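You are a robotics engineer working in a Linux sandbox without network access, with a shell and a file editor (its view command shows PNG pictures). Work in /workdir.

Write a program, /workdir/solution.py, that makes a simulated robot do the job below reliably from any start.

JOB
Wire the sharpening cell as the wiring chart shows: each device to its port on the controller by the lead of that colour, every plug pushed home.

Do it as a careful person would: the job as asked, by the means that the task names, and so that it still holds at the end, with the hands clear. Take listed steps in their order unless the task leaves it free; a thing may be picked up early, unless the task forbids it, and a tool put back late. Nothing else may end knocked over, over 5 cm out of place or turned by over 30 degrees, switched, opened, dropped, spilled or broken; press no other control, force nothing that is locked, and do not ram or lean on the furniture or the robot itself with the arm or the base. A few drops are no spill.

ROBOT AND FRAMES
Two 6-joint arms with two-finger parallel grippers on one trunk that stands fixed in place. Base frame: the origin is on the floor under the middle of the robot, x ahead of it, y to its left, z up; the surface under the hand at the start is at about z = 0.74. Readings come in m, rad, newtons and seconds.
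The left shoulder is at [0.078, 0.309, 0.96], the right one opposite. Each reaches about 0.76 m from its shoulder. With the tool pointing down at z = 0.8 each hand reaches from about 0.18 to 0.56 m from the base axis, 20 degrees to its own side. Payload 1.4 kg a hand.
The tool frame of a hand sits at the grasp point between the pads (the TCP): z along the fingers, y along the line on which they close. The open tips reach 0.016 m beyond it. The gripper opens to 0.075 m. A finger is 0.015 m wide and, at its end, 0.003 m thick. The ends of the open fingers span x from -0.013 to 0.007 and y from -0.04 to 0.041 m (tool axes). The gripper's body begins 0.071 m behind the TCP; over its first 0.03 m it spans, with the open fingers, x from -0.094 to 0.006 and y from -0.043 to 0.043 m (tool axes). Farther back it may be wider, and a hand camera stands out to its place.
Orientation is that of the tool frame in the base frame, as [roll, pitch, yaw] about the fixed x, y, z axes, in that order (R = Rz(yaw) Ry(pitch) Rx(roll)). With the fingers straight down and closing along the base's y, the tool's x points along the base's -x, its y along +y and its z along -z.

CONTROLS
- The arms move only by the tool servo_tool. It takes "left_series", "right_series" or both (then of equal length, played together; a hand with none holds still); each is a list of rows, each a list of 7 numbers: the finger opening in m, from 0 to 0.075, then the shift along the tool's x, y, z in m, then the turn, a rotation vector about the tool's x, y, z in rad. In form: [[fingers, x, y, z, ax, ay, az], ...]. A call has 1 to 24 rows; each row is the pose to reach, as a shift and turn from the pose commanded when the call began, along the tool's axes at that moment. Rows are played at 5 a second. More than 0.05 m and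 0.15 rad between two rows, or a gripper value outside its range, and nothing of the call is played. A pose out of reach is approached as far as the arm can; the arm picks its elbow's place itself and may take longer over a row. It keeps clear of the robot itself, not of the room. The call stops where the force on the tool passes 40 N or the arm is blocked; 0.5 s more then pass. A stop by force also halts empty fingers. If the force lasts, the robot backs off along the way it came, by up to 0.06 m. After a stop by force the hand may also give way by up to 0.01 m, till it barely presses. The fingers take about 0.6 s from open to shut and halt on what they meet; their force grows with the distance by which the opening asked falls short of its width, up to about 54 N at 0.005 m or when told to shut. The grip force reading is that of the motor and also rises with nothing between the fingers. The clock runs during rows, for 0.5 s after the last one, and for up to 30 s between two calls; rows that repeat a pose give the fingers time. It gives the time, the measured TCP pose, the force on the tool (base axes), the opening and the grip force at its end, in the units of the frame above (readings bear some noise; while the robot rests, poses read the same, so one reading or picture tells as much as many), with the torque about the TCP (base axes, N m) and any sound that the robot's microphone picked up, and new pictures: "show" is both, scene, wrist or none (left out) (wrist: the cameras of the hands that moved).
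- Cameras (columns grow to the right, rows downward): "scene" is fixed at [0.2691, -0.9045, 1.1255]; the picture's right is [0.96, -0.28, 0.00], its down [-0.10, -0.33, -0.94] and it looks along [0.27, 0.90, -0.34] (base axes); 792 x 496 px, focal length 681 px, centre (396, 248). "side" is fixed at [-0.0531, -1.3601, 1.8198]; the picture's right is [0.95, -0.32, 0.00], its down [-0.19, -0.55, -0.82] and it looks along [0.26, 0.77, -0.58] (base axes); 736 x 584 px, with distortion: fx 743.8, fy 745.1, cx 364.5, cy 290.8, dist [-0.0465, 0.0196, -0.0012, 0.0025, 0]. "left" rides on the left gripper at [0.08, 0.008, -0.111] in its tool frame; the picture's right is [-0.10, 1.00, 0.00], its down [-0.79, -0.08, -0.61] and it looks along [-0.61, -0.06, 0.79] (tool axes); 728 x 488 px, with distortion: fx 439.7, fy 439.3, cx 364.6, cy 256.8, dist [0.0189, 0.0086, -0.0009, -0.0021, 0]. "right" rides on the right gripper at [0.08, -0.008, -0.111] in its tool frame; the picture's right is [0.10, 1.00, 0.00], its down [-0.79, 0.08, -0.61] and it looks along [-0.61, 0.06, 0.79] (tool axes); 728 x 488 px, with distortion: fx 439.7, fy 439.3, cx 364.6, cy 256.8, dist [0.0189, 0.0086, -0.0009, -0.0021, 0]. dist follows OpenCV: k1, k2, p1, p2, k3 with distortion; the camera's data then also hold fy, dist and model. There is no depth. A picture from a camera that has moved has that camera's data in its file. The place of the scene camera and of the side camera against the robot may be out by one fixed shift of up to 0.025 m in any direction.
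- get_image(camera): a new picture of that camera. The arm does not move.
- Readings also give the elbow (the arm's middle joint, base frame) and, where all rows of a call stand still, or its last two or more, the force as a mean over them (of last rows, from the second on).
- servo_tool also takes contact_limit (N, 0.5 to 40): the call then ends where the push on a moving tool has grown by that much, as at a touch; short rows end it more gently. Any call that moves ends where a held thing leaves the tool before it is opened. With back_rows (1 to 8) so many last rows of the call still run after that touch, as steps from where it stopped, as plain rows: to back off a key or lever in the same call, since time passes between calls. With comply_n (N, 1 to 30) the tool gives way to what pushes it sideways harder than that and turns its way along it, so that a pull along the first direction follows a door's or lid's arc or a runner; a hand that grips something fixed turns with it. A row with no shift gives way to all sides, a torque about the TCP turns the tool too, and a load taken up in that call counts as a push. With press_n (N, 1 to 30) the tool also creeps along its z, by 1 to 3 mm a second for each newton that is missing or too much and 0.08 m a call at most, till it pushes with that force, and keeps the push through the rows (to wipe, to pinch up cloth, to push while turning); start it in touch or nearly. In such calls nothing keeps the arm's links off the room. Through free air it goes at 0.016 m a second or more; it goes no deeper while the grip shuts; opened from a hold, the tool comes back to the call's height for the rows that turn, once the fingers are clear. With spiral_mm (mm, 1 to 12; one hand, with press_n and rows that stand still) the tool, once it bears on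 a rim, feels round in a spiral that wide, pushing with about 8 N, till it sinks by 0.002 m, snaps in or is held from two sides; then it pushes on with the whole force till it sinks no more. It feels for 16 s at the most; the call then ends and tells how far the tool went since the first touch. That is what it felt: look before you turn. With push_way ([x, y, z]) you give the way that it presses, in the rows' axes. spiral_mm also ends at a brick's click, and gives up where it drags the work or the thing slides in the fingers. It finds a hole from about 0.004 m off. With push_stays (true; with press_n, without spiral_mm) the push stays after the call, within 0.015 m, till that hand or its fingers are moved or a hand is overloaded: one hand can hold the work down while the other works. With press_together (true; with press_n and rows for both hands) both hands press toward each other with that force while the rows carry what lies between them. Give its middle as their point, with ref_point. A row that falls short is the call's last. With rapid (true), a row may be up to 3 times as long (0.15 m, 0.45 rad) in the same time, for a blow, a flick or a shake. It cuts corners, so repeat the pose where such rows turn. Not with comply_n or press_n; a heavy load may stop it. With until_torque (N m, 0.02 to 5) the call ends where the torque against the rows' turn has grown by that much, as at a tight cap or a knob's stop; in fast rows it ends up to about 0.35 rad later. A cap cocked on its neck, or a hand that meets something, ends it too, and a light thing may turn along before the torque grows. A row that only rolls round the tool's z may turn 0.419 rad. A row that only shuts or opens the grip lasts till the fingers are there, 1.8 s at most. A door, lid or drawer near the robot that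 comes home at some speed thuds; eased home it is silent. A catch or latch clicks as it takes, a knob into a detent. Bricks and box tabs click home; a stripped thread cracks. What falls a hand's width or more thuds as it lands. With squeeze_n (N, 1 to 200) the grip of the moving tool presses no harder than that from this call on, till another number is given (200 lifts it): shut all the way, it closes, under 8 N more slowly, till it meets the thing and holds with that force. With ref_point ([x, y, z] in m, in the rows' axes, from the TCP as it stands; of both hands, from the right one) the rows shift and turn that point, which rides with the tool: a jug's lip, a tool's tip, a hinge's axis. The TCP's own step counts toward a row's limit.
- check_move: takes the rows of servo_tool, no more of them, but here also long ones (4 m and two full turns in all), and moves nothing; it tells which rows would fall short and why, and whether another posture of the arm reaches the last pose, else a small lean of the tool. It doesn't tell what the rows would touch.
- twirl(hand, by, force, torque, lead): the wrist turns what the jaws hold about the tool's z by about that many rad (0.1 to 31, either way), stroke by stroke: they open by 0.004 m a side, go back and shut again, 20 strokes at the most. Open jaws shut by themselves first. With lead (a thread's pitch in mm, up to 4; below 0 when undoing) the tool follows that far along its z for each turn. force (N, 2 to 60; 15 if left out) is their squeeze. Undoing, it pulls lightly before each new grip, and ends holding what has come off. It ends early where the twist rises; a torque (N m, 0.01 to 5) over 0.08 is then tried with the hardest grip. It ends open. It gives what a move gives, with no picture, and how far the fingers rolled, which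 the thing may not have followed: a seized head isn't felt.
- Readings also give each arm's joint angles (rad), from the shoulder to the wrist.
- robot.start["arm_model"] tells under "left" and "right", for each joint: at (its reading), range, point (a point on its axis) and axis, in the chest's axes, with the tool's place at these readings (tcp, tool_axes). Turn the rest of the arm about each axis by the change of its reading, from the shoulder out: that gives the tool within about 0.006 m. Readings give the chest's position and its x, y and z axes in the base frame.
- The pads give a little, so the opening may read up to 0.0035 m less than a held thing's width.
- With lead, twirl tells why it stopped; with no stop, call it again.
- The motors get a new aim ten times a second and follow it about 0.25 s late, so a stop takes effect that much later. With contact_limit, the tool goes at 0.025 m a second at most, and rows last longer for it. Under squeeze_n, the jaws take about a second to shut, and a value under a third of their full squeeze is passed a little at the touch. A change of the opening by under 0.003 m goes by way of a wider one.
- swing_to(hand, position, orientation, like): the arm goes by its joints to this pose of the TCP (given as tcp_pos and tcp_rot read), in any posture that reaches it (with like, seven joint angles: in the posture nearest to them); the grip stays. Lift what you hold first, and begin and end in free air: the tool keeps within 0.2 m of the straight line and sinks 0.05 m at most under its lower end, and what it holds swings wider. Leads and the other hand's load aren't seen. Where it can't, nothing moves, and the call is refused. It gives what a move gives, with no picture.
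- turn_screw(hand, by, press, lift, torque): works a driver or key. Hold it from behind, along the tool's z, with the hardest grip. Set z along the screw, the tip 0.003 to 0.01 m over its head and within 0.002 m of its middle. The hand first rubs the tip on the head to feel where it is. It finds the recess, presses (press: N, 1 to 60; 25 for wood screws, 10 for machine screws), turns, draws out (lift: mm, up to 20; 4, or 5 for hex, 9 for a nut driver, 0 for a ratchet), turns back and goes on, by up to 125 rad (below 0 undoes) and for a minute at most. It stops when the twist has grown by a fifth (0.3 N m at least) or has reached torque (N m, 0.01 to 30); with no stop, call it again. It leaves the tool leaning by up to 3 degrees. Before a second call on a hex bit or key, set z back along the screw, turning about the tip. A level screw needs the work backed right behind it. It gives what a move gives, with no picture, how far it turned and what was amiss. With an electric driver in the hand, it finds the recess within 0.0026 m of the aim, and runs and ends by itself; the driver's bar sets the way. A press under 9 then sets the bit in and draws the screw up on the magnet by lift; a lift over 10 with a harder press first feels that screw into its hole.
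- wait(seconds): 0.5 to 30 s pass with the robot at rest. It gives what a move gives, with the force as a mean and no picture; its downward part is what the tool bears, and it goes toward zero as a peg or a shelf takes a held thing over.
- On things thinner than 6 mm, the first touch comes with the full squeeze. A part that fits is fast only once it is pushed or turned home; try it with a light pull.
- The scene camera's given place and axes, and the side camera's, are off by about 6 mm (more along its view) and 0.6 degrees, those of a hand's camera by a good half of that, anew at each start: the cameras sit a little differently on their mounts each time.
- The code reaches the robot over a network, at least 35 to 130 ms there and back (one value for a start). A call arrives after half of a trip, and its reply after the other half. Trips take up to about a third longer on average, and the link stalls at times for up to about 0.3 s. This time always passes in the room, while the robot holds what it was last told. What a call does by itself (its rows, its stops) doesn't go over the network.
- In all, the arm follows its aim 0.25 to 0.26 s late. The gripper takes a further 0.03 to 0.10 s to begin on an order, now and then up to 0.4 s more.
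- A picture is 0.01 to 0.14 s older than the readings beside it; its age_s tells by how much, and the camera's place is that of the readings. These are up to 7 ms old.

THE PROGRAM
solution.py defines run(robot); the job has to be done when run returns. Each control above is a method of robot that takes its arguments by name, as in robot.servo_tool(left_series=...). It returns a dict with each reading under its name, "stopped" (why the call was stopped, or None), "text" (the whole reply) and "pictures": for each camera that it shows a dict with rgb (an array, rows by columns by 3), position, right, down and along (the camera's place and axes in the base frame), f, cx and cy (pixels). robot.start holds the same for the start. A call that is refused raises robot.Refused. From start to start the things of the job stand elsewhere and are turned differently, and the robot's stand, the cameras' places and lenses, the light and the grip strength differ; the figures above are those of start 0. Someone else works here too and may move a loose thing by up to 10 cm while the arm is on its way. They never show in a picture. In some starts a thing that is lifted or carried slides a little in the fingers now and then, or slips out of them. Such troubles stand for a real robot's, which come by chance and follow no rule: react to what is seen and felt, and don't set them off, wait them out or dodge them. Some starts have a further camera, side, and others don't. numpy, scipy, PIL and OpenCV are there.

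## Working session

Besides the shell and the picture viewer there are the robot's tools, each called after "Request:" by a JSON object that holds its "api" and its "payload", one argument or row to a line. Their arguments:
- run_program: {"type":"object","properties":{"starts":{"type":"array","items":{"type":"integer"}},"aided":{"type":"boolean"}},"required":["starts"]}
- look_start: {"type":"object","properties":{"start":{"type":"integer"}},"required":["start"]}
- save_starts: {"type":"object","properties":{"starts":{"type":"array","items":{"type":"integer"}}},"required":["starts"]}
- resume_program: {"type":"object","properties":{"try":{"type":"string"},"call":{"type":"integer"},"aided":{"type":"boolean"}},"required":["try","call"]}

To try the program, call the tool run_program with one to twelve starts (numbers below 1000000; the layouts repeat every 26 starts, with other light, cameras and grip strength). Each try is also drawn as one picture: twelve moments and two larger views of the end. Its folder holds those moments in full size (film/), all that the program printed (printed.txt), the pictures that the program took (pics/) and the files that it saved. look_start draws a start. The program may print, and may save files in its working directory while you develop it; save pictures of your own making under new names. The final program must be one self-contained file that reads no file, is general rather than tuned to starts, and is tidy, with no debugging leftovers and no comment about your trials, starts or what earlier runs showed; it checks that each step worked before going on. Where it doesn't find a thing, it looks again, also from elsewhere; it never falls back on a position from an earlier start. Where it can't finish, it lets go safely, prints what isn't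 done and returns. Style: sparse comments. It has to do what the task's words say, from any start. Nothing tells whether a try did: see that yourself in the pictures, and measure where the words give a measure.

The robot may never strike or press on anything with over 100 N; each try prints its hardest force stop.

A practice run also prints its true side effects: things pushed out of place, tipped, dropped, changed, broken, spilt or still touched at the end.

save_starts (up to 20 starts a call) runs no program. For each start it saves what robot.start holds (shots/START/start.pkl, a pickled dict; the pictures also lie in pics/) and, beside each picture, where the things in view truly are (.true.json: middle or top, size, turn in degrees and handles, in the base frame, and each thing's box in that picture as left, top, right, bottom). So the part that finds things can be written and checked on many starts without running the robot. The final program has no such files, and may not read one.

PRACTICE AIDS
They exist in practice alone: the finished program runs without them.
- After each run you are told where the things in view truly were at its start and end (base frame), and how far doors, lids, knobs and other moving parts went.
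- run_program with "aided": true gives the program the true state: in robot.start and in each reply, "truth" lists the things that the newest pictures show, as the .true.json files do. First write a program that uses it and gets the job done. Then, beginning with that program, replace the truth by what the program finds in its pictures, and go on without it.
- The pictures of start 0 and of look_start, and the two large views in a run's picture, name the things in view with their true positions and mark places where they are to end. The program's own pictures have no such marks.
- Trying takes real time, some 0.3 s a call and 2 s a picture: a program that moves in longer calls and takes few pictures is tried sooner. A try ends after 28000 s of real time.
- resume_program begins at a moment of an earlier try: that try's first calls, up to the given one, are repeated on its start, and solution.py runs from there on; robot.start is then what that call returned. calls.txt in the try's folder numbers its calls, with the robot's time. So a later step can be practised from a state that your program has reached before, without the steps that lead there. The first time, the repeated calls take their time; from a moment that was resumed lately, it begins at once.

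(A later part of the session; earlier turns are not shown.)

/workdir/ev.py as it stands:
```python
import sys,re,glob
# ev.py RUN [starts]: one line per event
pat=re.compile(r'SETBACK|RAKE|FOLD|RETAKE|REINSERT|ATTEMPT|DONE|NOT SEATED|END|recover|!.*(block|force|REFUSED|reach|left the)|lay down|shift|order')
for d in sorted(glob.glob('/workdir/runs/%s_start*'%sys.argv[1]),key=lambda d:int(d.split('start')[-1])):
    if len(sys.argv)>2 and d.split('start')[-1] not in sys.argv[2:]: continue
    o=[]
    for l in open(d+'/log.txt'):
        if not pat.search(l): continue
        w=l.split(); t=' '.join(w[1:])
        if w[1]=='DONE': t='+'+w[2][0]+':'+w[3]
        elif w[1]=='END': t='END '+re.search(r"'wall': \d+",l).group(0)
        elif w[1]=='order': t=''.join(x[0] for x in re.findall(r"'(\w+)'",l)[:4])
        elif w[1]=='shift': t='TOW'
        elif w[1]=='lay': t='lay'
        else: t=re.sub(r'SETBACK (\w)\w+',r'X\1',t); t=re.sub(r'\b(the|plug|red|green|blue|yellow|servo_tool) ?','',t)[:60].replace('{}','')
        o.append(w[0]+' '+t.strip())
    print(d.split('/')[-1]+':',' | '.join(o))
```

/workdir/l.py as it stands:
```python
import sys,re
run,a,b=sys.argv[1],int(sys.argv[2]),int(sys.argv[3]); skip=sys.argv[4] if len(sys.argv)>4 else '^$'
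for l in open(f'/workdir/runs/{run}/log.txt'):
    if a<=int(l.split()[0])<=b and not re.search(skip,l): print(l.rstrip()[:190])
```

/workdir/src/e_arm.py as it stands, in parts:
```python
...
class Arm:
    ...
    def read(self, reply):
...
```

Request:
{"api": "run_program", "payload": {
  "starts": [1001,1002,1003,1004,1005,1006,1007,1008,1009,1010,1011,1012],
  "aided": false
}}

```text
start 1001: the program ran to its end; ended at 1455 s after 924 calls; force stops 0; side effects: none; picture: runs/042_start1001/film.png
truly, at the start (base frame, m): blue lead middle [0.613, 0.422, 0.742]; blue plug middle [0.491, 0.445, 0.745], turned -67.0 degrees; blue plug middle [0.547, 0.317, 0.745], turned -67.0 degrees; yellow lead middle [0.695, 0.134, 0.744]; yellow plug middle [0.573, 0.142, 0.746], turned -60.0 degrees; yellow plug middle [0.642, 0.021, 0.746], turned -60.0 degrees; green lead middle [0.663, -0.015, 0.743]; green plug middle [0.57, 0.071, 0.746], turned -99.0 degrees; green plug middle [0.548, -0.068, 0.746], turned -99.0 degrees; red lead middle [0.639, -0.295, 0.743]; red plug middle [0.543, -0.217, 0.746], turned -95.0 degrees; red plug middle [0.531, -0.357, 0.746], turned -95.0 degrees
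truly, at the end (base frame, m): blue lead middle [0.404, 0.233, 0.805]; blue plug middle [0.405, 0.34, 0.784], turned -180.0 degrees; blue plug middle [0.404, 0.125, 0.785], turned 179.0 degrees; yellow lead middle [0.433, 0.085, 0.8]; yellow plug middle [0.405, 0.22, 0.782], turned -12.0 degrees; yellow plug middle [0.405, -0.001, 0.782], turned -132.0 degrees; green lead middle [0.452, -0.049, 0.785]; green plug middle [0.405, 0.041, 0.782], turned -72.0 degrees; green plug middle [0.405, -0.18, 0.783], turned 86.0 degrees; red lead middle [0.402, -0.193, 0.805]; red plug middle [0.405, -0.3, 0.784], turned -180.0 degrees; red plug middle [0.405, -0.085, 0.784], turned -9.0 degrees; door lever middle [0.139, 0.672, 1.021], turned to -0.0 degrees (shut 0.0, open 40.0)
truly, parts that move: door lever turns from 0 (shut) to 40 (open) degrees: -0 at the start, -0 to -0 on the way, -0 at the end
All four leads are plugged in.

start 1002: the program ran to its end; ended at 1218 s after 838 calls; force stops 0; side effects: none; picture: runs/042_start1002/film.png
truly, at the start (base frame, m): blue lead middle [0.713, 0.153, 0.742]; blue plug middle [0.607, 0.219, 0.745], turned -87.0 degrees; blue plug middle [0.614, 0.079, 0.745], turned -87.0 degrees; yellow lead middle [0.711, -0.147, 0.745]; yellow plug middle [0.613, -0.067, 0.746], turned -95.0 degrees; yellow plug middle [0.6, -0.207, 0.746], turned -95.0 degrees; green lead middle [0.67, -0.168, 0.743]; green plug middle [0.556, -0.115, 0.746], turned -81.0 degrees; green plug middle [0.578, -0.254, 0.746], turned -81.0 degrees; red lead middle [0.73, -0.449, 0.743]; red plug middle [0.672, -0.339, 0.746], turned -118.0 degrees; red plug middle [0.606, -0.463, 0.746], turned -118.0 degrees
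truly, at the end (base frame, m): blue lead middle [0.451, 0.083, 0.846]; blue plug middle [0.405, 0.19, 0.784], turned 179.0 degrees; blue plug middle [0.405, -0.025, 0.784], turned -180.0 degrees; yellow lead middle [0.451, -0.04, 0.849]; yellow plug middle [0.405, 0.07, 0.782], turned -91.0 degrees; yellow plug middle [0.405, -0.151, 0.782], turned -79.0 degrees; green lead middle [0.409, -0.234, 0.819]; green plug middle [0.405, -0.109, 0.782], turned -12.0 degrees; green plug middle [0.405, -0.33, 0.782], turned 2.0 degrees; red lead middle [0.449, -0.354, 0.806]; red plug middle [0.405, -0.45, 0.784], turned -90.0 degrees; red plug middle [0.405, -0.235, 0.784], turned 161.0 degrees; door lever middle [0.139, 0.522, 1.021], turned to -0.0 degrees (shut 0.0, open 40.0)
truly, parts that move: door lever turns from 0 (shut) to 40 (open) degrees: -0 at the start, -0 to -0 on the way, -0 at the end
All four leads are plugged in.

start 1003: the program ran to its end; ended at 1375 s after 1015 calls; force stops 0; side effects: none; picture: runs/042_start1003/film.png
truly, at the start (base frame, m): blue lead middle [0.713, 0.139, 0.744]; blue plug middle [0.616, 0.217, 0.745], turned -94.0 degrees; blue plug middle [0.606, 0.077, 0.745], turned -94.0 degrees; yellow lead middle [0.625, 0.077, 0.744]; yellow plug middle [0.511, 0.13, 0.746], turned -81.0 degrees; yellow plug middle [0.533, -0.008, 0.746], turned -80.0 degrees; green lead middle [0.622, -0.024, 0.743]; green plug middle [0.537, 0.069, 0.746], turned -104.0 degrees; green plug middle [0.503, -0.067, 0.746], turned -104.0 degrees; red lead middle [0.722, -0.336, 0.743]; red plug middle [0.638, -0.242, 0.746], turned -103.0 degrees; red plug middle [0.606, -0.378, 0.746], turned -103.0 degrees;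 door lever middle [0.089, 0.622, 1.021], turned to -0.0 degrees (shut 0.0, open 40.0)
truly, at the end (base frame, m): blue lead middle [0.393, 0.157, 0.818]; blue plug middle [0.356, 0.289, 0.784], turned 1.0 degrees; blue plug middle [0.356, 0.075, 0.784], turned -179.0 degrees; yellow lead middle [0.394, 0.063, 0.807]; yellow plug middle [0.355, 0.17, 0.782], turned 99.0 degrees; yellow plug middle [0.355, -0.051, 0.782], turned -164.0 degrees; green lead middle [0.387, -0.103, 0.821]; green plug middle [0.355, -0.009, 0.782], turned -49.0 degrees; green plug middle [0.355, -0.23, 0.782], turned 142.0 degrees; red lead middle [0.384, -0.256, 0.837]; red plug middle [0.355, -0.135, 0.784], turned -10.0 degrees; red plug middle [0.355, -0.35, 0.784], turned 180.0 degrees; door lever middle [0.089, 0.622, 1.021], turned to -0.0 degrees (shut 0.0, open 40.0)
truly, parts that move: door lever turns from 0 (shut) to 40 (open) degrees: -0 at the start, -0 to -0 on the way, -0 at the end; socket switch turns from -7 (shut) to 7 (open) degrees: -7 at the start, -7 to -7 on the way, -7 at the end
All four leads are plugged in.

start 1004: the program ran to its end; ended at 1693 s after 1100 calls; force stops 0; side effects: none; picture: runs/042_start1004/film.png
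truly, at the start (base frame, m): blue lead middle [0.667, 0.379, 0.742]; blue plug middle [0.561, 0.444, 0.745], turned -87.0 degrees; blue plug middle [0.568, 0.304, 0.745], turned -87.0 degrees; yellow lead middle [0.652, 0.138, 0.743]; yellow plug middle [0.529, 0.163, 0.746], turned -67.0 degrees; yellow plug middle [0.582, 0.033, 0.746], turned -66.0 degrees; green lead middle [0.659, 0.083, 0.744]; green plug middle [0.535, 0.091, 0.746], turned -61.0 degrees; green plug middle [0.603, -0.031, 0.746], turned -58.0 degrees; red lead middle [0.656, -0.147, 0.743]; red plug middle [0.535, -0.12, 0.746], turned -69.0 degrees; red plug middle [0.587, -0.25, 0.746], turned -69.0 degrees
truly, at the end (base frame, m): blue lead middle [0.424, 0.222, 0.845]; blue plug middle [0.405, 0.34, 0.784], turned 1.0 degrees; blue plug middle [0.405, 0.125, 0.784], turned -179.0 degrees; yellow lead middle [0.441, 0.118, 0.802]; yellow plug middle [0.405, 0.22, 0.782], turned -99.0 degrees; yellow plug middle [0.405, -0.001, 0.782], turned -167.0 degrees; green lead middle [0.441, -0.06, 0.799]; green plug middle [0.405, 0.041, 0.782], turned -50.0 degrees; green plug middle [0.405, -0.18, 0.782], turned 88.0 degrees; red lead middle [0.405, -0.18, 0.835]; red plug middle [0.405, -0.3, 0.784], turned -179.0 degrees; red plug middle [0.406, -0.085, 0.784], turned -179.0 degrees; door lever middle [0.139, 0.672, 1.021], turned to -0.0 degrees (shut 0.0, open 40.0)
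truly, parts that move: door lever turns from 0 (shut) to 40 (open) degrees: -0 at the start, -0 to -0 on the way, -0 at the end
All four leads are plugged in.

start 1005: the program ran to its end; ended at 1394 s after 960 calls; force stops 0; side effects: none; picture: runs/042_start1005/film.png
truly, at the start (base frame, m): blue lead middle [0.72, 0.19, 0.742]; blue plug middle [0.666, 0.259, 0.745], turned -123.0 degrees; blue plug middle [0.589, 0.142, 0.745], turned -123.0 degrees; yellow lead middle [0.671, -0.041, 0.743]; yellow plug middle [0.591, 0.065, 0.747], turned -112.0 degrees; yellow plug middle [0.557, -0.069, 0.746], turned -115.0 degrees; green lead middle [0.673, -0.014, 0.744]; green plug middle [0.545, -0.001, 0.746], turned -64.0 degrees; green plug middle [0.608, -0.116, 0.746], turned -66.0 degrees; red lead middle [0.703, -0.305, 0.743]; red plug middle [0.605, -0.23, 0.746], turned -93.0 degrees; red plug middle [0.597, -0.369, 0.746], turned -93.0 degrees
truly, at the end (base frame, m): blue lead middle [0.434, 0.15, 0.823]; blue plug middle [0.405, 0.24, 0.784], turned -179.0 degrees; blue plug middle [0.405, 0.025, 0.784], turned -180.0 degrees; yellow lead middle [0.432, -0.009, 0.836]; yellow plug middle [0.405, 0.12, 0.782], turned 80.0 degrees; yellow plug middle [0.405, -0.101, 0.782], turned 82.0 degrees; green lead middle [0.458, -0.161, 0.818]; green plug middle [0.405, -0.059, 0.782], turned -12.0 degrees; green plug middle [0.405, -0.28, 0.782], turned -88.0 degrees; red lead middle [0.462, -0.29, 0.823]; red plug middle [0.405, -0.185, 0.784], turned -51.0 degrees; red plug middle [0.405, -0.4, 0.784], turned 0.0 degrees; door lever middle [0.139, 0.572, 1.021], turned to -0.0 degrees (shut 0.0, open 40.0)
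truly, parts that move: door lever turns from 0 (shut) to 40 (open) degrees: -0 at the start, -0 to -0 on the way, -0 at the end
All four leads are plugged in.

start 1006: the program ran to its end; ended at 1277 s after 853 calls; force stops 0; side effects: none; picture: runs/042_start1006/film.png
truly, at the start (base frame, m): blue lead middle [0.647, 0.319, 0.742]; blue plug middle [0.556, 0.403, 0.745], turned -99.0 degrees; blue plug middle [0.535, 0.265, 0.745], turned -99.0 degrees; yellow lead middle [0.705, 0.058, 0.744]; yellow plug middle [0.646, 0.116, 0.746], turned -113.0 degrees; yellow plug middle [0.59, -0.012, 0.746], turned -113.0 degrees; green lead middle [0.68, -0.183, 0.743]; green plug middle [0.634, -0.066, 0.746], turned -125.0 degrees; green plug middle [0.554, -0.18, 0.746], turned -125.0 degrees; red lead middle [0.69, -0.35, 0.743]; red plug middle [0.605, -0.26, 0.746], turned -103.0 degrees; red plug middle [0.574, -0.396, 0.746], turned -103.0 degrees; door lever middle [0.139, 0.622, 1.021], turned to -0.0 degrees (shut 0.0, open 40.0)
truly, at the end (base frame, m): blue lead middle [0.42, 0.163, 0.844]; blue plug middle [0.405, 0.29, 0.784], turned 0.0 degrees; blue plug middle [0.404, 0.075, 0.784], turned 180.0 degrees; yellow lead middle [0.444, 0.076, 0.838]; yellow plug middle [0.405, 0.17, 0.782], turned -149.0 degrees; yellow plug middle [0.405, -0.051, 0.782], turned -169.0 degrees; green lead middle [0.427, -0.135, 0.804]; green plug middle [0.405, -0.23, 0.782], turned -58.0 degrees; green plug middle [0.405, -0.009, 0.782], turned -143.0 degrees; red lead middle [0.421, -0.254, 0.817]; red plug middle [0.405, -0.135, 0.784], turned -10.0 degrees; red plug middle [0.405, -0.35, 0.784], turned 1.0 degrees; door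 lever middle [0.139, 0.622, 1.021], turned to -0.0 degrees (shut 0.0, open 40.0)
truly, parts that move: door lever turns from 0 (shut) to 40 (open) degrees: -0 at the start, -0 to -0 on the way, -0 at the end; socket switch turns from -7 (shut) to 7 (open) degrees: -7 at the start, -7 to -7 on the way, -7 at the end; second socket switch turns from -7 (shut) to 7 (open) degrees: 7 at the start, 7 to 7 on the way, 7 at the end
All four leads are plugged in.

start 1007: the program ran to its end; ended at 1123 s after 755 calls; force stops 0; side effects: none; picture: runs/042_start1007/film.png
truly, at the start (base frame, m): blue lead middle [0.719, 0.196, 0.743]; blue plug middle [0.635, 0.248, 0.745], turned -100.0 degrees; blue plug middle [0.611, 0.11, 0.745], turned -100.0 degrees; yellow lead middle [0.647, 0.097, 0.744]; yellow plug middle [0.522, 0.113, 0.746], turned -63.0 degrees; yellow plug middle [0.584, -0.013, 0.747], turned -63.0 degrees; green lead middle [0.621, -0.031, 0.743]; green plug middle [0.527, 0.053, 0.746], turned -98.0 degrees; green plug middle [0.507, -0.086, 0.746], turned -98.0 degrees; red lead middle [0.661, -0.324, 0.743]; red plug middle [0.571, -0.238, 0.746], turned -99.0 degrees; red plug middle [0.548, -0.376, 0.746], turned -99.0 degrees; door lever middle [0.139, 0.622, 1.021], turned to -0.0 degrees (shut 0.0, open 40.0)
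truly, at the end (base frame, m): blue lead middle [0.45, 0.179, 0.82]; blue plug middle [0.404, 0.29, 0.784], turned -179.0 degrees; blue plug middle [0.405, 0.075, 0.784], turned 180.0 degrees; yellow lead middle [0.399, 0.059, 0.845]; yellow plug middle [0.405, 0.17, 0.782], turned 102.0 degrees; yellow plug middle [0.405, -0.051, 0.782], turned -119.0 degrees; green lead middle [0.4, -0.149, 0.808]; green plug middle [0.405, -0.23, 0.782], turned -179.0 degrees; green plug middle [0.405, -0.009, 0.782], turned -150.0 degrees; red lead middle [0.449, -0.242, 0.806]; red plug middle [0.405, -0.35, 0.784], turned -179.0 degrees; red plug middle [0.405, -0.135, 0.784], turned -9.0 degrees; door lever middle [0.139, 0.622, 1.021], turned to -0.0 degrees (shut 0.0, open 40.0)
truly, parts that move: door lever turns from 0 (shut) to 40 (open) degrees: -0 at the start, -0 to -0 on the way, -0 at the end
All four leads are plugged in.

start 1008: the program ran to its end; ended at 1493 s after 992 calls; force stops 0; side effects: none; picture: runs/042_start1008/film.png
truly, at the start (base frame, m): blue lead middle [0.689, 0.32, 0.742]; blue plug middle [0.611, 0.417, 0.745], turned -107.0 degrees; blue plug middle [0.57, 0.284, 0.745], turned -107.0 degrees; yellow lead middle [0.694, 0.078, 0.743]; yellow plug middle [0.57, 0.084, 0.746], turned -61.0 degrees; yellow plug middle [0.638, -0.038, 0.746], turned -61.0 degrees; green lead middle [0.708, -0.07, 0.744]; green plug middle [0.599, 0.015, 0.746], turned -67.0 degrees; green plug middle [0.653, -0.114, 0.746], turned -67.0 degrees; red lead middle [0.653, -0.328, 0.743]; red plug middle [0.562, -0.244, 0.746], turned -98.0 degrees; red plug middle [0.542, -0.382, 0.746], turned -98.0 degrees
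truly, at the end (base frame, m): blue lead middle [0.424, 0.247, 0.814]; blue plug middle [0.405, 0.125, 0.784], turned -179.0 degrees; blue plug middle [0.405, 0.34, 0.784], turned 180.0 degrees; yellow lead middle [0.364, 0.119, 0.813]; yellow plug middle [0.405, -0.001, 0.782], turned -39.0 degrees; yellow plug middle [0.405, 0.22, 0.782], turned 80.0 degrees; green lead middle [0.435, -0.094, 0.842]; green plug middle [0.405, 0.041, 0.782], turned -11.0 degrees; green plug middle [0.405, -0.18, 0.782], turned -28.0 degrees; red lead middle [0.449, -0.194, 0.845]; red plug middle [0.405, -0.085, 0.784], turned -11.0 degrees; red plug middle [0.405, -0.3, 0.784], turned 0.0 degrees; door lever middle [0.139, 0.672, 1.021], turned to -0.0 degrees (shut 0.0, open 40.0)
truly, parts that move: door lever turns from 0 (shut) to 40 (open) degrees: -0 at the start, -0 to -0 on the way, -0 at the end
All four leads are plugged in.

start 1009: the program ran to its end; ended at 3326 s after 2077 calls; force stops 1, the hardest at 40 N; side effects: none; picture: runs/042_start1009/film.png
truly, at the start (base frame, m): blue lead middle [0.694, 0.392, 0.742]; blue plug middle [0.57, 0.404, 0.745], turned -61.0 degrees; blue plug middle [0.638, 0.281, 0.745], turned -61.0 degrees; yellow lead middle [0.716, 0.105, 0.743]; yellow plug middle [0.629, 0.144, 0.746], turned -85.0 degrees; yellow plug middle [0.641, 0.005, 0.746], turned -85.0 degrees; green lead middle [0.638, -0.012, 0.757]; green plug middle [0.588, 0.099, 0.746], turned -93.0 degrees; green plug middle [0.579, -0.041, 0.746], turned -93.0 degrees; red lead middle [0.691, -0.134, 0.743]; red plug middle [0.574, -0.079, 0.746], turned -75.0 degrees; red plug middle [0.61, -0.214, 0.746], turned -75.0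 degrees
truly, at the end (base frame, m): blue lead middle [0.447, 0.227, 0.818]; blue plug middle [0.405, 0.34, 0.784], turned 0.0 degrees; blue plug middle [0.405, 0.125, 0.784], turned -179.0 degrees; yellow lead middle [0.412, 0.143, 0.811]; yellow plug middle [0.405, 0.219, 0.782], turned -11.0 degrees; yellow plug middle [0.405, -0.001, 0.782], turned 159.0 degrees; green lead middle [0.428, -0.067, 0.806]; green plug middle [0.405, 0.041, 0.782], turned 9.0 degrees; green plug middle [0.405, -0.18, 0.782], turned 2.0 degrees; red lead middle [0.448, -0.189, 0.853]; red plug middle [0.405, -0.085, 0.784], turned -10.0 degrees; red plug middle [0.405, -0.301, 0.784], turned 0.0 degrees; door lever middle [0.139, 0.672, 1.021], turned to -0.0 degrees (shut 0.0, open 40.0)
truly, parts that move: door lever turns from 0 (shut) to 40 (open) degrees: -0 at the start, -0 to -0 on the way, -0 at the end
All four leads are plugged in.

start 1010: the program ran to its end; ended at 1286 s after 853 calls; force stops 0; side effects: none; picture: runs/042_start1010/film.png
truly, at the start (base frame, m): blue lead middle [0.677, 0.4, 0.742]; blue plug middle [0.558, 0.435, 0.745], turned -72.0 degrees; blue plug middle [0.601, 0.302, 0.745], turned -72.0 degrees; yellow lead middle [0.638, 0.211, 0.743]; yellow plug middle [0.532, 0.28, 0.746], turned -89.0 degrees; yellow plug middle [0.533, 0.14, 0.746], turned -89.0 degrees; green lead middle [0.633, -0.049, 0.743]; green plug middle [0.534, 0.029, 0.746], turned -94.0 degrees; green plug middle [0.523, -0.111, 0.746], turned -94.0 degrees; red lead middle [0.656, -0.275, 0.743]; red plug middle [0.56, -0.196, 0.746], turned -95.0 degrees; red plug middle [0.548, -0.336, 0.746], turned -95.0 degrees; door lever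 middle [0.139, 0.672, 1.021], turned to -0.0 degrees (shut 0.0, open 40.0)
truly, at the end (base frame, m): blue lead middle [0.445, 0.232, 0.859]; blue plug middle [0.405, 0.34, 0.784], turned 0.0 degrees; blue plug middle [0.405, 0.125, 0.784], turned -179.0 degrees; yellow lead middle [0.443, 0.114, 0.805]; yellow plug middle [0.405, 0.22, 0.782], turned -179.0 degrees; yellow plug middle [0.405, -0.001, 0.782], turned -169.0 degrees; green lead middle [0.444, -0.055, 0.809]; green plug middle [0.405, 0.041, 0.782], turned -49.0 degrees; green plug middle [0.405, -0.18, 0.782], turned 101.0 degrees; red lead middle [0.402, -0.202, 0.806]; red plug middle [0.405, -0.3, 0.784], turned 91.0 degrees; red plug middle [0.405, -0.086, 0.784], turned -11.0 degrees; door lever middle [0.139, 0.672, 1.021], turned to -0.0 degrees (shut 0.0, open 40.0)
truly, parts that move: door lever turns from 0 (shut) to 40 (open) degrees: -0 at the start, -0 to -0 on the way, -0 at the end
All four leads are plugged in.

start 1011: the program ran to its end; ended at 2048 s after 1312 calls; force stops 0; side effects: none; picture: runs/042_start1011/film.png
truly, at the start (base frame, m): blue lead middle [0.688, 0.207, 0.742]; blue plug middle [0.587, 0.279, 0.745], turned -91.0 degrees; blue plug middle [0.584, 0.139, 0.745], turned -91.0 degrees; yellow lead middle [0.564, -0.114, 0.743]; yellow plug middle [0.462, -0.04, 0.746], turned -92.0 degrees; yellow plug middle [0.457, -0.18, 0.746], turned -92.0 degrees; green lead middle [0.691, -0.059, 0.745]; green plug middle [0.561, -0.023, 0.746], turned -63.0 degrees; green plug middle [0.625, -0.148, 0.746], turned -63.0 degrees; red lead middle [0.642, -0.372, 0.743]; red plug middle [0.531, -0.316, 0.746], turned -82.0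 degrees; red plug middle [0.549, -0.455, 0.746], turned -82.0 degrees
truly, at the end (base frame, m): blue lead middle [0.357, 0.136, 0.819]; blue plug middle [0.355, 0.24, 0.784], turned -179.0 degrees; blue plug middle [0.355, 0.025, 0.784], turned 0.0 degrees; yellow lead middle [0.387, -0.007, 0.807]; yellow plug middle [0.355, 0.12, 0.782], turned 80.0 degrees; yellow plug middle [0.355, -0.101, 0.782], turned -112.0 degrees; green lead middle [0.353, -0.181, 0.808]; green plug middle [0.355, -0.059, 0.782], turned -11.0 degrees; green plug middle [0.355, -0.28, 0.782], turned -39.0 degrees; red lead middle [0.4, -0.279, 0.846]; red plug middle [0.355, -0.185, 0.784], turned -19.0 degrees; red plug middle [0.355, -0.4, 0.784], turned 40.0 degrees; door lever middle [0.089, 0.572, 1.021], turned to -0.0 degrees (shut 0.0, open 40.0)
truly, parts that move: door lever turns from 0 (shut) to 40 (open) degrees: -0 at the start, -0 to -0 on the way, -0 at the end
All four leads are plugged in.

start 1012: the program ran to its end; ended at 1582 s after 1102 calls; force stops 0; side effects: none; picture: runs/042_start1012/film.png
truly, at the start (base frame, m): blue lead middle [0.709, 0.313, 0.742]; blue plug middle [0.617, 0.396, 0.745], turned -98.0 degrees; blue plug middle [0.598, 0.257, 0.745], turned -98.0 degrees; yellow lead middle [0.69, 0.06, 0.744]; yellow plug middle [0.572, 0.068, 0.746], turned -65.0 degrees; yellow plug middle [0.631, -0.059, 0.746], turned -65.0 degrees; green lead middle [0.689, -0.077, 0.743]; green plug middle [0.585, -0.001, 0.746], turned -89.0 degrees; green plug middle [0.587, -0.141, 0.746], turned -89.0 degrees; red lead middle [0.667, -0.204, 0.743]; red plug middle [0.535, -0.181, 0.746], turned -58.0 degrees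; red plug middle [0.608, -0.301, 0.746], turned -58.0 degrees
truly, at the end (base frame, m): blue lead middle [0.453, 0.222, 0.825]; blue plug middle [0.405, 0.34, 0.784], turned -180.0 degrees; blue plug middle [0.405, 0.125, 0.784], turned -179.0 degrees; yellow lead middle [0.451, 0.121, 0.834]; yellow plug middle [0.405, 0.22, 0.782], turned -128.0 degrees; yellow plug middle [0.405, -0.001, 0.782], turned -128.0 degrees; green lead middle [0.449, -0.061, 0.82]; green plug middle [0.405, 0.041, 0.782], turned -10.0 degrees; green plug middle [0.405, -0.18, 0.782], turned 48.0 degrees; red lead middle [0.407, -0.199, 0.836]; red plug middle [0.405, -0.3, 0.784], turned 1.0 degrees; red plug middle [0.405, -0.085, 0.784], turned -11.0 degrees; door lever middle [0.139, 0.672, 1.021], turned to -0.0 degrees (shut 0.0, open 40.0)
truly, parts that move: door lever turns from 0 (shut) to 40 (open) degrees: -0 at the start, -0 to -0 on the way, -0 at the end
All four leads are plugged in.
```

```bash
cd /workdir; python3 ev.py 042 | sed -E 's/ \| [0-9]+ \+[a-z]:[A-Za-z0-9]+/ +/g'; grep -l CRASH runs/042_*/log.txt
```

```text
042_start1001: 35 ygbr + + + + + | 515 Xb is out of reach | 531 TOW | 575 Xb is not seen in fingers | 575 lay | 649 RETAKE hands did not meet to pass + + + | 924 END 'wall': 2150
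042_start1002: 35 ygbr + + + + + + | 654 RETAKE hands did not meet to pass + + | 838 END 'wall': 1935
042_start1003: 35 bygr + + + | 454 ATTEMPT failed did not go into sensor | 579 ATTEMPT failed did not go into sensor + + + + + | 1015 END 'wall': 2369
042_start1004: 35 gybr + + + + + | 528 Xb lies badly for hands | 541 TOW | 584 Xb is not between fingers + + | 775 Xr lies badly for hands | 791 TOW | 807 ATTEMPT failed fingers did not catch cable | 807 TOW | 825 ATTEMPT failed fingers did not catch cable | 825 Xr cable is out of reach | 868 Xr another cable is caught with | 884 TOW + | 1004 NOT SEATED MOTOR + | 1100 END 'wall': 2487
042_start1005: 35 brgy + | 128 NOT SEATED CAM + + + + + | 587 Xg lies badly for hands | 601 TOW | 612 ATTEMPT failed fingers did not catch cable | 612 TOW + + + | 960 END 'wall': 2241
042_start1006: 35 gybr + + + + | 436 RETAKE fingers caught more than + + + + | 853 END 'wall': 1895
042_start1007: 35 bygr + | 175 RETAKE fingers caught more than + + + + + + + | 755 END 'wall': 1842
042_start1008: 35 ygbr + + + | 348 ! stopped in row 3 (left hand): arm was blocked; commanded p + + + + | 722 Xr is no longer where it was | 740 Xr lies badly for hands | 756 TOW | 772 ATTEMPT failed fingers did not catch cable | 772 TOW | 785 ATTEMPT failed fingers did not catch cable | 785 Xr cable is out of reach | 800 TOW | 811 ATTEMPT failed fingers did not catch cable | 811 TOW | 822 ATTEMPT failed fingers did not catch cable | 822 Xr cable is out of reach | 839 Xr lies badly for hands | 854 TOW + | 992 END 'wall': 2131
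042_start1009: 35 gybr | 84 ! stopped in row 5 (right hand): force on tool passed its li | 86 ATTEMPT failed right arm was stopped on its way | 108 ATTEMPT failed something holds back + | 153 Xg lies badly for hands | 168 TOW | 187 Xg lies badly for hands | 199 TOW + + | 457 RETAKE hands did not meet to pass | 474 RETAKE fingers caught more than | 531 ATTEMPT failed something holds back | 549 ATTEMPT failed something holds back | 568 ATTEMPT failed something holds back | 570 Xy does not go into sensor | 570 lay | 663 ATTEMPT failed something holds back | 681 ATTEMPT failed something holds back | 699 ATTEMPT failed something holds back | 701 Xy does not go into sensor | 701 lay | 747 RETAKE fingers caught more than | 773 RETAKE hands did not meet to pass | 785 RETAKE other hand does not make out | 790 Xy hands cannot pass | 790 lay | 811 TOW | 849 Xy is no longer where it was | 870 Xy is no longer where it was | 910 RETAKE hands did not meet to pass | 930 RETAKE is not between fingers | 1045 ATTEMPT failed did not go into sensor | 1070 ATTEMPT failed something holds back | 1097 ATTEMPT failed something holds back | 1099 Xy does not go into sensor | 1099 lay | 1115 NOT SEATED 2 | 1115 NOT SEATED 3 | 1126 TOW + | 1236 Xy is not between fingers | 1256 Xy right arm cannot reach a pose | 1279 Xy is no longer where it was | 1293 TOW | 1323 Xy is no longer where it was | 1338 Xy is no longer where it was + + | 1568 Xb lies badly for hands | 1581 TOW | 1663 RETAKE hands did not meet to pass + + + + | 2077 END 'wall': 4331
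042_start1010: 35 gybr + + + + + + + | 684 Xr lies badly for hands | 702 TOW + | 853 END 'wall': 2037
042_start1011: 35 gybr + + + + | 426 RETAKE fingers caught more than | 433 RETAKE has shifted in fingers | 438 ! stopped in row 13 (right hand): arm was blocked (forearm o | 440 RETAKE right arm was stopped on its way | 445 Xb hands cannot pass | 445 lay | 484 Xb is not between fingers | 510 Xb is not between fingers | 526 TOW | 566 Xb is not between fingers | 602 RETAKE fingers caught more than | 619 RETAKE fingers caught more than | 645 RETAKE hands did not meet to pass | 650 Xb hands cannot pass | 650 lay | 701 RETAKE fingers caught more than | 718 RETAKE fingers caught more than | 734 RETAKE fingers caught more than | 738 Xb hands cannot pass | 738 lay | 760 TOW | 792 Xb is no longer where it was + + | 1011 RETAKE fingers caught more than | 1028 RETAKE fingers caught more than | 1044 RETAKE fingers caught more than | 1049 Xb hands cannot pass | 1049 lay | 1097 RETAKE fingers caught more than | 1114 RETAKE fingers caught more than + + | 1312 END 'wall': 2910
042_start1012: 35 ygbr + | 119 Xy lies badly for hands | 132 TOW + + | 339 Xg lies badly for hands | 352 TOW | 456 ! stopped in row 3 (left hand): arm was blocked; commanded p + | 639 ATTEMPT failed did not go into CAM + | 766 Xb lies badly for hands | 778 TOW + + + | 1102 END 'wall': 2615
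```

View /workdir/runs/042_start1001/film.png

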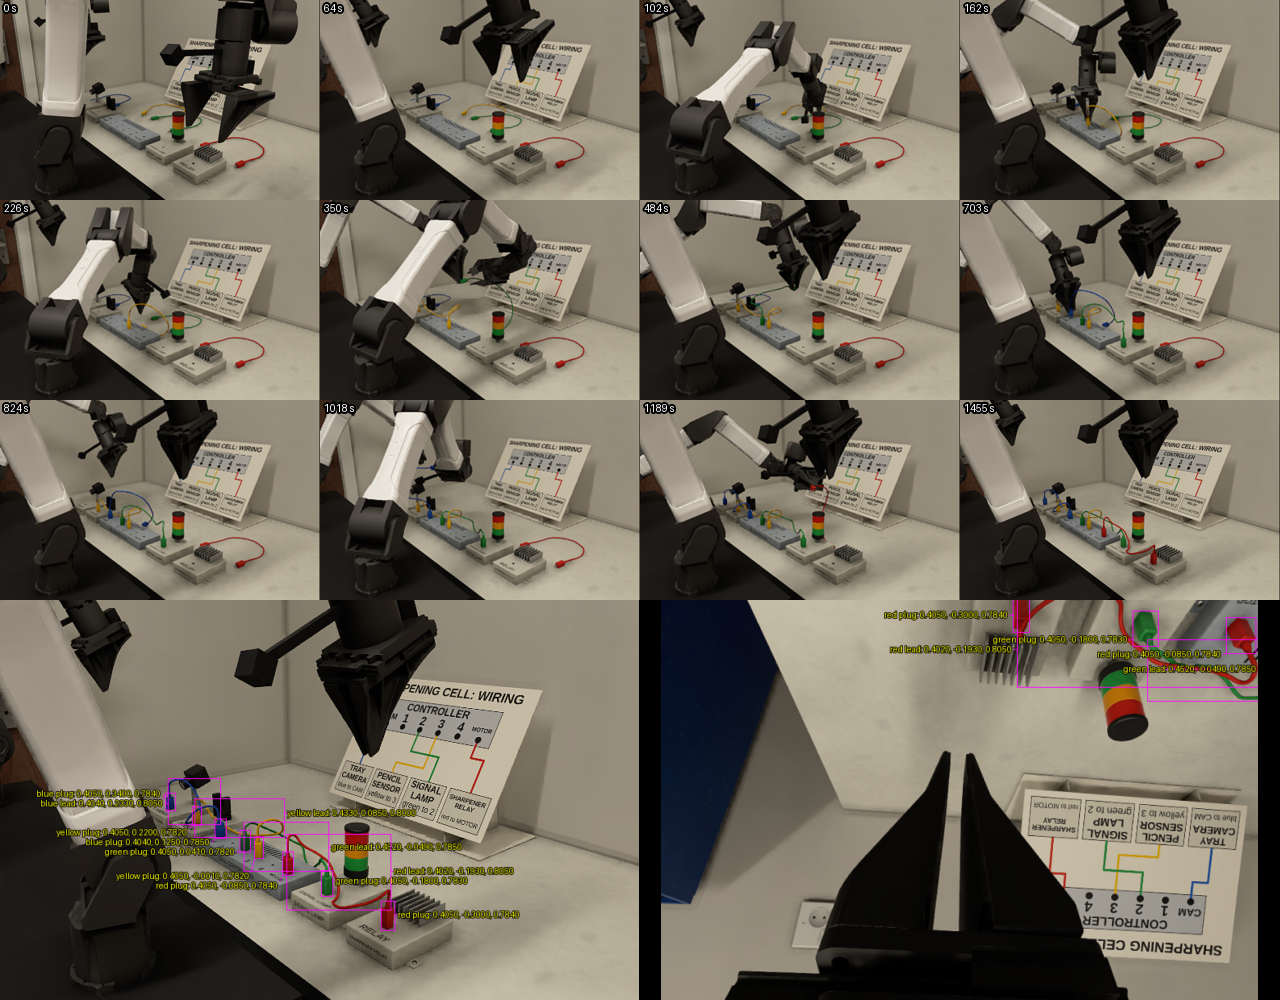

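```bash
cd /workdir && cat src/g_find.py | sed -n '/^def seat_gap/,$p'; grep -E "seat|push|DONE" runs/042_start1001/log.txt | cut -c1-200; cat tmp/q4.py
```

```text
def seat_gap(view, socket, room):
    """How high a picture shows a plug above its socket, and the weight of that; no weight if it is not upright there."""
    seat, hole = room.plugged[socket], by_label(view, socket, room)
    spread = 0.0006 if hole is not None else 0.0018
    hole = room.cal.socket(socket) if hole is None else hole
    home = shifted(seated(room.cal, socket, *seat), hole - room.cal.socket(socket))
    P, agree, disagree = fit_plug([view], seat.colour, home, [0.004, 0.004, 0.001, 0.12, 0.12, 0.3])
    ray = unit(apply(P, EZ * PLUGS[seat.colour][0][2]) - view.T[:3, 3])
    height, _, miss = np.linalg.solve(np.c_[EZ, -ray, unit(np.cross(EZ, ray))], view.T[:3, 3] - hole)
    say('stands', socket, 'height', height * 1e3, 'miss', miss * 1e3, 'slant', np.arccos(-ray[2]) / DEG, 'tilt', np.arccos(-P[2, 2]) / DEG, agree, disagree, truthof(view, P, seat.colour))  #D
    upright = agree - 0.6 * disagree > 0.45 and -P[2, 2] > np.cos(11 * DEG) and abs(miss) < 0.004 and height > -0.005
    return height, upright / spread ** 2


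def is_home(readings, last):
    """Whether heights with their weights put a plug down on its box; the last look decides a doubt in its favour."""
    heights, weights = np.transpose(readings)
    if not weights.any():
        return False
    spread = weights.sum() ** -0.5
    return np.average(heights, weights=weights) < (0.0012 + spread if last else 0.0018 - spread)


def clutter(plug, colour, points):
    """For many sets of points near a loose plug: the share at which the pictures show a cable or another plug."""
    local = apply(inv(plug.pose), points.reshape(-1, 3))
    maybe, seen = np.ones(len(local)), np.zeros(len(local))
    for view, C in plug.sights:
        uv = view.pixels(apply(C, local))
        hidden = np.maximum(sample(silhouette(view, colour, C, 0.0008), uv), ~view.inside(uv))
        filled = sample(view.vivid.astype(np.float32), uv) * (1 - hidden)
        maybe, seen = maybe * np.maximum(filled, hidden), np.maximum(seen, filled)
    return (maybe * seen).reshape(points.shape[:-1]).mean(-1)


def overlain(plug, colours, points):
    """For many sets of points near a loose plug: the share at which the pictures show a lead of one of some colours."""
    local, hits = apply(inv(plug.pose), points), np.zeros(points.shape[:-1])
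    for colour in colours:
        hits += np.prod([sample(cv2.dilate(view.tint(colour), disc(5)), view.pixels(apply(C, local)))
                         for view, C in plug.sights], axis=0)
    return hits.mean(-1)


def in_jaws(view, colour, room):
    """Whether a picture of a held plug shows another lead's cable at the fingertips."""
    x, way, z = grid((0.006,), (-1, 1), (0.018, -0.02))
    corners = np.vstack([apply(inv(view.mount), np.c_[x, way * (0.0115 - 0.25 * z), z]),
                         apply(view.fitted, CORNERS * PLUGS[colour][0])])
    jaws, count = hull_mask(view, corners), 0
    for other in room.laid(colour):
        mask = cv2.morphologyEx((view.tint(other) > 0.5).astype(np.uint8), cv2.MORPH_OPEN, disc(7))
        count += (jaws & thinner(mask, 19)).sum()
    if count: say('in jaws', count)  #D
    return count > 150
 115 push 4:-8.5 8:-10.9 11:-15.1 relaxed -13.76 True 
 115 DONE yellow 3 (0.662 0.749 0.023)
 187 push 4:-7.1 8:-9.7 11:-14.0 relaxed -13.37 True 
 187 DONE yellow sensor 
 271 push 4:-4.9 8:-10.2 11:-15.4 relaxed -12.84 True 
 271 DONE green 2 (0.352 -0.936 -0.005)
 361 push 4:-7.5 8:-10.2 11:-14.9 relaxed -12.87 True 
 361 DONE green lamp 
 461 push 4:-0.6 8:-1.5 11:-1.8 14:-2.1 relaxed -0.42 False 
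 485 push 4:-2.9 8:-4.9 11:-9.6 relaxed -8.42 True 
 485 DONE blue CAM 
 702 push 4:-3.4 8:-5.4 11:-9.9 relaxed -9.38 True 
 702 DONE blue camera 
 785 push 4:-3.1 8:-6.7 11:-10.5 relaxed -8.62 True 
 785 DONE red MOTOR (-0.992 0.130 -0.004)
 903 push 4:-2.6 8:-5.1 11:-9.8 relaxed -8.32 True 
 903 DONE red relay 
import re,glob,sys,numpy as np
R=[]
for d in sorted(glob.glob('runs/%s_start*'%sys.argv[1])):
    lab=None
    for l in open(d+'/log.txt'):
        w=l.split()
        if w[1]=='label': lab=float(w[3])
        if w[1]=='stands':
            m=re.search(r'TRUE \((\S+) (\S+) (\S+)\) tilt (\d+)',l)
            if m and int(m.group(4))<20: R.append((d[-2:],int(w[0]),w[2],float(w[4]),float(w[6]),float(w[8]),float(w[10]),float(w[11]),float(w[12]),-float(m.group(3)),int(m.group(4)),lab))
            lab=None
for n in ('camera','CAM','sensor','3','2','lamp','MOTOR','relay'):
    r=[x for x in R if x[2]==n]
    print(n,' '.join('%.1f%s%s'%(x[3],'' if x[9]<1.25 else '[%.1f]'%x[9],'' if x[11] and x[11]>.7 else '?' if x[11] and x[11]>.5 else '!') for x in r))
```

```bash
cd /workdir && grep -E "stands|label" runs/042_start1001/log.txt | cut -c1-160; ls runs/042_start1001 | grep -v "^d0\|^s0" ; ls runs/042_start1001/film; for s in 1001 1002 1003 1004 1005 1006 1007 1008 1009 1010 1011 1012; do echo $s $(grep stands runs/042_start$s/log.txt | tail -12 | awk '{printf "%s:%.1f ", $3, $5}'); done
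```

```text
 913   label camera 0.94 (-0.600 0.600)
 913 stands camera height 1.15 miss -0.40 slant 50.67 tilt 2.99 0.88 0 
 913   label sensor 0.85 (0.300 0.600)
 913 stands sensor height 0.38 miss 0.06624 slant 48.95 tilt 1.26 0.78 0 
 915   label CAM 0.93 (0.6 1.5)
 915 stands CAM height -0.94 miss -0.15 slant 50.54 tilt 1.25 0.80 0.04348 
 915   label 2 0.96 (0.600 0.900)
 915 stands 2 height -0.04802 miss -0.07711 slant 48.50 tilt 3.51 0.83 0.01515 
 915   label 3 0.97 (0.000 0.900)
 915 stands 3 height 0.72 miss -0.23 slant 48.69 tilt 1.62 0.80 0.02899 
 915   label MOTOR 0.85 (0.000 0.300)
 915 stands MOTOR height 0.30 miss -0.05723 slant 51.28 tilt 4.10 0.84 0 
 919   label lamp 0.95 (1.2 0.6)
 919 stands lamp height 1.48 miss 0.005751 slant 49.53 tilt 1.94 0.83 0 
 919   label relay 0.95 (1.8 -0.6)
 919 stands relay height -0.32 miss 0.05261 slant 52.12 tilt 6.98 0.79 0.13 
 921   label lamp 0.77 (-3.3 -0.6)
 921 stands lamp height 0.99 miss 0.16 slant 48.13 tilt 3.09 0.83 0 
calls.txt
film
film.png
log.txt
pics
printed.txt
solution.py
views.pkl
00_0s.png
01_64s.png
02_102s.png
03_162s.png
04_226s.png
05_350s.png
06_484s.png
07_703s.png
08_824s.png
09_1018s.png
10_1189s.png
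11_1455s.png
1001 camera:1.1 sensor:0.4 CAM:-0.9 2:-0.0 3:0.7 MOTOR:0.3 lamp:1.5 relay:-0.3 lamp:1.0
1002 camera:1.1 sensor:-0.7 CAM:-1.1 2:0.2 3:0.5 MOTOR:-0.0 lamp:0.3 relay:0.3
1003 camera:-0.2 sensor:-0.5 CAM:0.6 2:0.1 3:0.4 MOTOR:0.1 lamp:0.3 relay:-0.1
1004 MOTOR:2.1 MOTOR:0.1 lamp:0.3 relay:0.6 camera:1.0 sensor:1.0 CAM:0.5 2:-0.2 3:0.8 MOTOR:0.6 lamp:0.3 relay:0.2
1005 sensor:0.5 camera:1.4 camera:0.8 CAM:1.6 2:0.5 3:1.4 MOTOR:1.4 CAM:-0.7 3:0.8 MOTOR:0.4 lamp:0.7 relay:0.9
1006 camera:0.0 sensor:-0.3 CAM:-0.8 2:0.1 3:0.0 MOTOR:0.5 lamp:-0.2 relay:0.2
1007 camera:-0.1 sensor:0.3 CAM:0.2 2:-0.4 3:0.5 MOTOR:-0.0 lamp:0.4 relay:0.2
1008 camera:0.3 sensor:-0.2 CAM:0.0 2:0.3 3:0.9 MOTOR:0.5 lamp:2.4 relay:1.6 lamp:1.1 relay:0.6 lamp:-0.4
1009 3:0.8 MOTOR:0.4 lamp:0.2 relay:0.5 camera:0.8 sensor:0.6 CAM:0.8 2:1.2 3:0.5 MOTOR:0.2 lamp:0.4 relay:1.1
1010 camera:0.6 sensor:0.6 CAM:-0.4 2:-0.0 3:0.1 MOTOR:0.6 lamp:0.6 relay:0.2
1011 3:-0.0 MOTOR:0.8 lamp:0.5 relay:-0.2 camera:0.3 sensor:-0.1 CAM:0.4 2:0.1 3:-0.0 MOTOR:1.1 lamp:0.7 relay:-0.1
1012 camera:0.7 sensor:0.5 CAM:-0.4 2:-0.3 3:0.7 MOTOR:0.2 lamp:0.1 relay:0.2
```

```bash
cd /workdir && cat > tmp/g2.py <<'E'
import re,glob,collections
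fin=collections.Counter()
for run in sorted(glob.glob('runs/039_*')+glob.glob('runs/04[01]_*')):
    L=open(run+'/log.txt').read().split('\n')
    st={}; hist=collections.defaultdict(list); last=''
    for i,l in enumerate(L):
        w=l.split()
        if len(w)<2: continue
        if w[1]=='UP':
            k=(w[2],round(float(w[3]),2)); st[k]=int(w[4]); hist[k].append((int(w[0]),int(w[4]),w[6],last))
        elif w[1] not in('!','label','overlain','hole','climb'): last=w[1]
    for k,v in st.items():
        fin[v]+=1
        if v!=0: print(run[5:],k,hist[k][-4:])
print(fin)
E
python3 tmp/g2.py
```

```text
039_start38 ('r', -0.24) [(669, 4, '2', 'landed'), (670, 0, '2', 'landed'), (758, 1, '9', 'in')]
039_start39 ('b', 0.12) [(517, 0, '0', 'landed'), (591, 1, '7', 'in'), (603, 2, '7', 'squeeze'), (1134, 1, '5', 'landed')]
039_start41 ('b', 0.29) [(162, 4, '7', 'landed'), (163, 1, '7', 'landed')]
039_start41 ('r', -0.35) [(768, 4, '11', 'landed'), (770, 1, '11', 'landed')]
039_start45 ('b', 0.07) [(112, 1, '5', 'landed')]
039_start45 ('b', 0.29) [(219, 0, '4', 'landed'), (454, 1, '3', 'insert')]
039_start47 ('b', 0.34) [(597, 1, '4', 'landed')]
039_start61 ('g', -0.23) [(218, 6, '0', 'in'), (219, 5, '0', 'landed'), (220, 4, '0', 'landed'), (221, -1, '0', 'landed')]
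040_start48 ('b', 0.12) [(567, 2, '7', 'meet'), (936, 1, '6', 'touch'), (999, 4, '4', 'landed'), (1000, 1, '4', 'landed')]
040_start53 ('b', 0.07) [(629, 2, '1', 'landed'), (634, 4, '1', 'push'), (704, 0, '1', 'landed'), (840, 1, '5', 'tow')]
040_start65 ('b', 0.12) [(454, 1, '8', 'landed')]
040_start67 ('g', -0.23) [(535, 4, '4', 'landed'), (536, 0, '4', 'landed'), (587, 1, '7', 'insert'), (660, 2, '7', 'DONE')]
040_start72 ('b', 0.12) [(517, 4, '2', 'landed'), (518, 0, '2', 'landed'), (1786, 1, '6', 'tow')]
040_start72 ('b', 0.34) [(1687, 4, '2', 'landed'), (1688, 0, '2', 'landed'), (2009, 4, '10', 'landed'), (2010, 1, '10', 'landed')]
041_start83 ('g', -0.23) [(891, 6, '0', 'landed'), (892, 5, '0', 'landed'), (893, 4, '1', 'landed'), (894, 1, '1', 'landed')]
041_start84 ('g', 0.01) [(905, 3, '9', 'lay')]
041_start85 ('g', -0.02) [(493, 5, '10', 'lay')]
Counter({0: 266, 1: 13, -1: 1, 2: 1, 3: 1, 5: 1})
```

```bash
cd /workdir && python3 l.py 042_start1011 395 446 | cut -c1-260; echo; python3 l.py 042_start1009 45 125 | cut -c1-260; grep -h "blocked" runs/042_*/log.txt | cut -c1-300
```

```text
 398 low (3.1 1.2 -2.9) 1.00 0
 404 touch (0.343 -0.337 0.029) load (0.000 0.000 0.274 -0.433 0.000 0.000)
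 405 shut left [phi 115.1 psi -180 s 10.6 off 2.3 y 2.7] 0.0152 None
 407 in hand left [phi 115.1 psi -180 s 10.6 off 2.3 y 0.0] -> [phi 116.3 psi -180 s 11.3 off 1.8 y 0.6] 0.66 0.0152
 407 meet left 3.85 (0.472 0.197 0.906) (-0.268 0.953 -0.143) [phi 20.0 psi -90 s -5.0 off -0.0 y 0.0] q2 1.61 1.23
 410 in hand left [phi 116.3 psi -180 s 11.3 off 1.8 y 0.6] -> [phi 116.3 psi 180 s 11.4 off 1.9 y 0.5] 0.72 0.0152
 416 take (1.5 0.1 0.9) 1.28 0.50 0.009804
 420 take (0.7 2.1 0.2) 1.40 0.46 0.009709
 424 at (0.397 0.360 0.859) giver moved 0.21 load (0.000 0.000 -0.554 0.000 0.000 0.000)
 425 squeeze 10 1.50
 426 RETAKE the fingers caught more than the blue plug
 431 in hand left [phi 116.3 psi 180 s 11.4 off 1.9 y 0.5] -> [phi 116.3 psi 180 s 11.4 off 1.9 y 0.5] 0.86 0.0152
 431 meet left 6.44 (0.537 0.141 0.874) (0.078 0.908 -0.412) [phi 15.0 psi -90 s -5.0 off -0.0 y 0.0] q2 1.63 1.28
 433 in hand: slid? -0.06601 [phi 116.3 psi -180 s 15.0 off -4.6 y -0.6] True
 433 in hand left [phi 116.3 psi 180 s 11.4 off 1.9 y 0.5] -> [phi 81.3 psi -180 s 21.6 off -5.0 y 0.2] 0.30 0.0152
 433 RETAKE the blue plug has shifted in the fingers
 434 in hand left [phi 81.3 psi -180 s 21.6 off -5.0 y 0.2] -> [phi 81.3 psi -180 s 22.4 off -5.7 y 0.2] 0.82 0.0152
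 434 meet left 15.69 (0.558 0.195 0.919) (0.521 0.840 -0.152) [phi 10.0 psi 90 s -7.0 off -0.0 y 0.0] q2 1.20 1.44
 436 in hand: slid? -0.14 [phi 81.3 psi 180 s 3.6 off 6.2 y 1.3] True
 436 in hand left [phi 81.3 psi -180 s 22.4 off -5.7 y 0.2] -> [phi 115.7 psi -180 s 17.0 off 5.2 y 0.1] 0.55 0.0152
 438    ! servo_tool stopped in row 13 (right hand): the arm was blocked (forearm on something outside); the commanded pose is now the measured one {}
 440 RETAKE the right arm was stopped on its way
 445 in hand left [phi 115.7 psi -180 s 17.0 off 5.2 y 0.1] -> [phi 115.7 psi 180 s 17.0 off 5.1 y 0.1] 0.87 0.0152
 445 SETBACK blue the hands cannot pass the blue plug
 445 lay down (0.501 0.021 0.762) -0.11

  46 low (4.4 1.2 -2.7) 0.98 0
  51 touch (0.159 -0.412 -0.281) load (0.0 0.0 0.0 -1.2 0.0 0.0)
  52 shut left [phi 120.0 psi 180 s 11.3 off 0.7 y 0.5] 0.0118 None
  54 in hand left [phi 120.0 psi 180 s 11.3 off 0.7 y 0.0] -> [phi 112.6 psi -180 s 11.9 off 0.3 y 0.3] 0.60 0.0118
  54 meet left 4.05 (0.464 0.024 0.892) (-0.441 0.813 -0.381) [phi 20.0 psi -90 s -7.5 off 0.0 y 0.0] q2 1.81 1.31
  57 in hand left [phi 112.6 psi -180 s 11.9 off 0.3 y 0.3] -> [phi 112.6 psi 180 s 11.9 off 0.4 y -0.1] 0.71 0.0118
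  63 take (-2.3 -2.9 -2.8) 6.63 0.58 0
  71 take (1.4 -2.2 0.1) 1.07 0.48 0
  75 at (0.871 0.041 0.917) giver moved 0.99 load (0.0 0.0 0.0 2.6 0.0 0.8)
  76 squeeze 10 0.50
  77 squeeze 200 -0.90
  82 in hand right [phi 20.2 psi -90 s -8.7 off -0.5 y 0.0] -> [phi 20.3 psi -90 s -8.9 off -0.3 y 0.3] 0.92 0.012
  82 insert green 2 right 1.06 q2 1.16
  84    ! servo_tool stopped in row 5 (right hand): the force on the tool passed its limit at 40 N (the readings are from after the stop); the commanded pose is now the measured one {}
  86 ATTEMPT failed the right arm was stopped on its way
  88 in hand right [phi 20.3 psi -90 s -8.9 off -0.3 y 0.3] -> [phi 20.3 psi -90 s -8.7 off -0.2 y 0.3] 0.92 0.012
  88 insert green 2 right 2.01 q2 1.43
  90 in hand right [phi 20.3 psi -90 s -8.7 off -0.2 y 0.3] -> [phi 20.3 psi -90 s -8.6 off -0.3 y 0.3] 0.85 0.0121
  90 hole True 17 (-2.7 1.6)
 108 lower -10.6,-1.7,3.6 -6.0,-1.7,1.8 8.1,0.0,0.6 -3.5,-3.1,-0.5 9.7,1.2,-0.2 12.0,-2.3,-1.3 12.0,-2.3,-1.2 11.9,-1.9,-1.3 12.0,-1.4,-1.5 11.9,-1.9,-1.6 12.2,-2.2,-1.6 12.4,-2.5,-1.6 12.3,
 108 ATTEMPT failed something holds the green plug back
 110 in hand right [phi 20.3 psi -90 s -8.6 off -0.3 y 0.3] -> [phi 20.3 psi -90 s -8.1 off -0.1 y 0.1] 0.89 0.0119
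 110 insert green 2 right 2.87 q2 0.98
 113 in hand right [phi 20.3 psi -90 s -8.1 off -0.1 y 0.1] -> [phi 20.3 psi -90 s -8.0 off -0.1 y 0.1] 0.92 0.0118
 113 hole True 13 (0.0 2.4)
 121 lower 0.4,-0.9,2.9 -0.4,-0.1,0.7 -1.2,-0.1,-0.0 -0.4,0.1,-0.1 -0.1,0.1,-0.2 -0.2,0.1,-0.2 load (0.000 0.000 0.000 0.000 0.000 0.000)
 122 in hand right [phi 20.3 psi -90 s -8.0 off -0.1 y 0.1] -> [phi 20.3 psi -90 s -8.1 off -0.2 y 0.1] 0.88 0.0118
 122 hole True 12 (-5.9 4.5)
 348    ! servo_tool stopped in row 3 (left hand): the arm was blocked; the commanded pose is now the measured one {}
 438    ! servo_tool stopped in row 13 (right hand): the arm was blocked (forearm on something outside); the commanded pose is now the measured one {}
 456    ! servo_tool stopped in row 3 (left hand): the arm was blocked; the commanded pose is now the measured one {}
```

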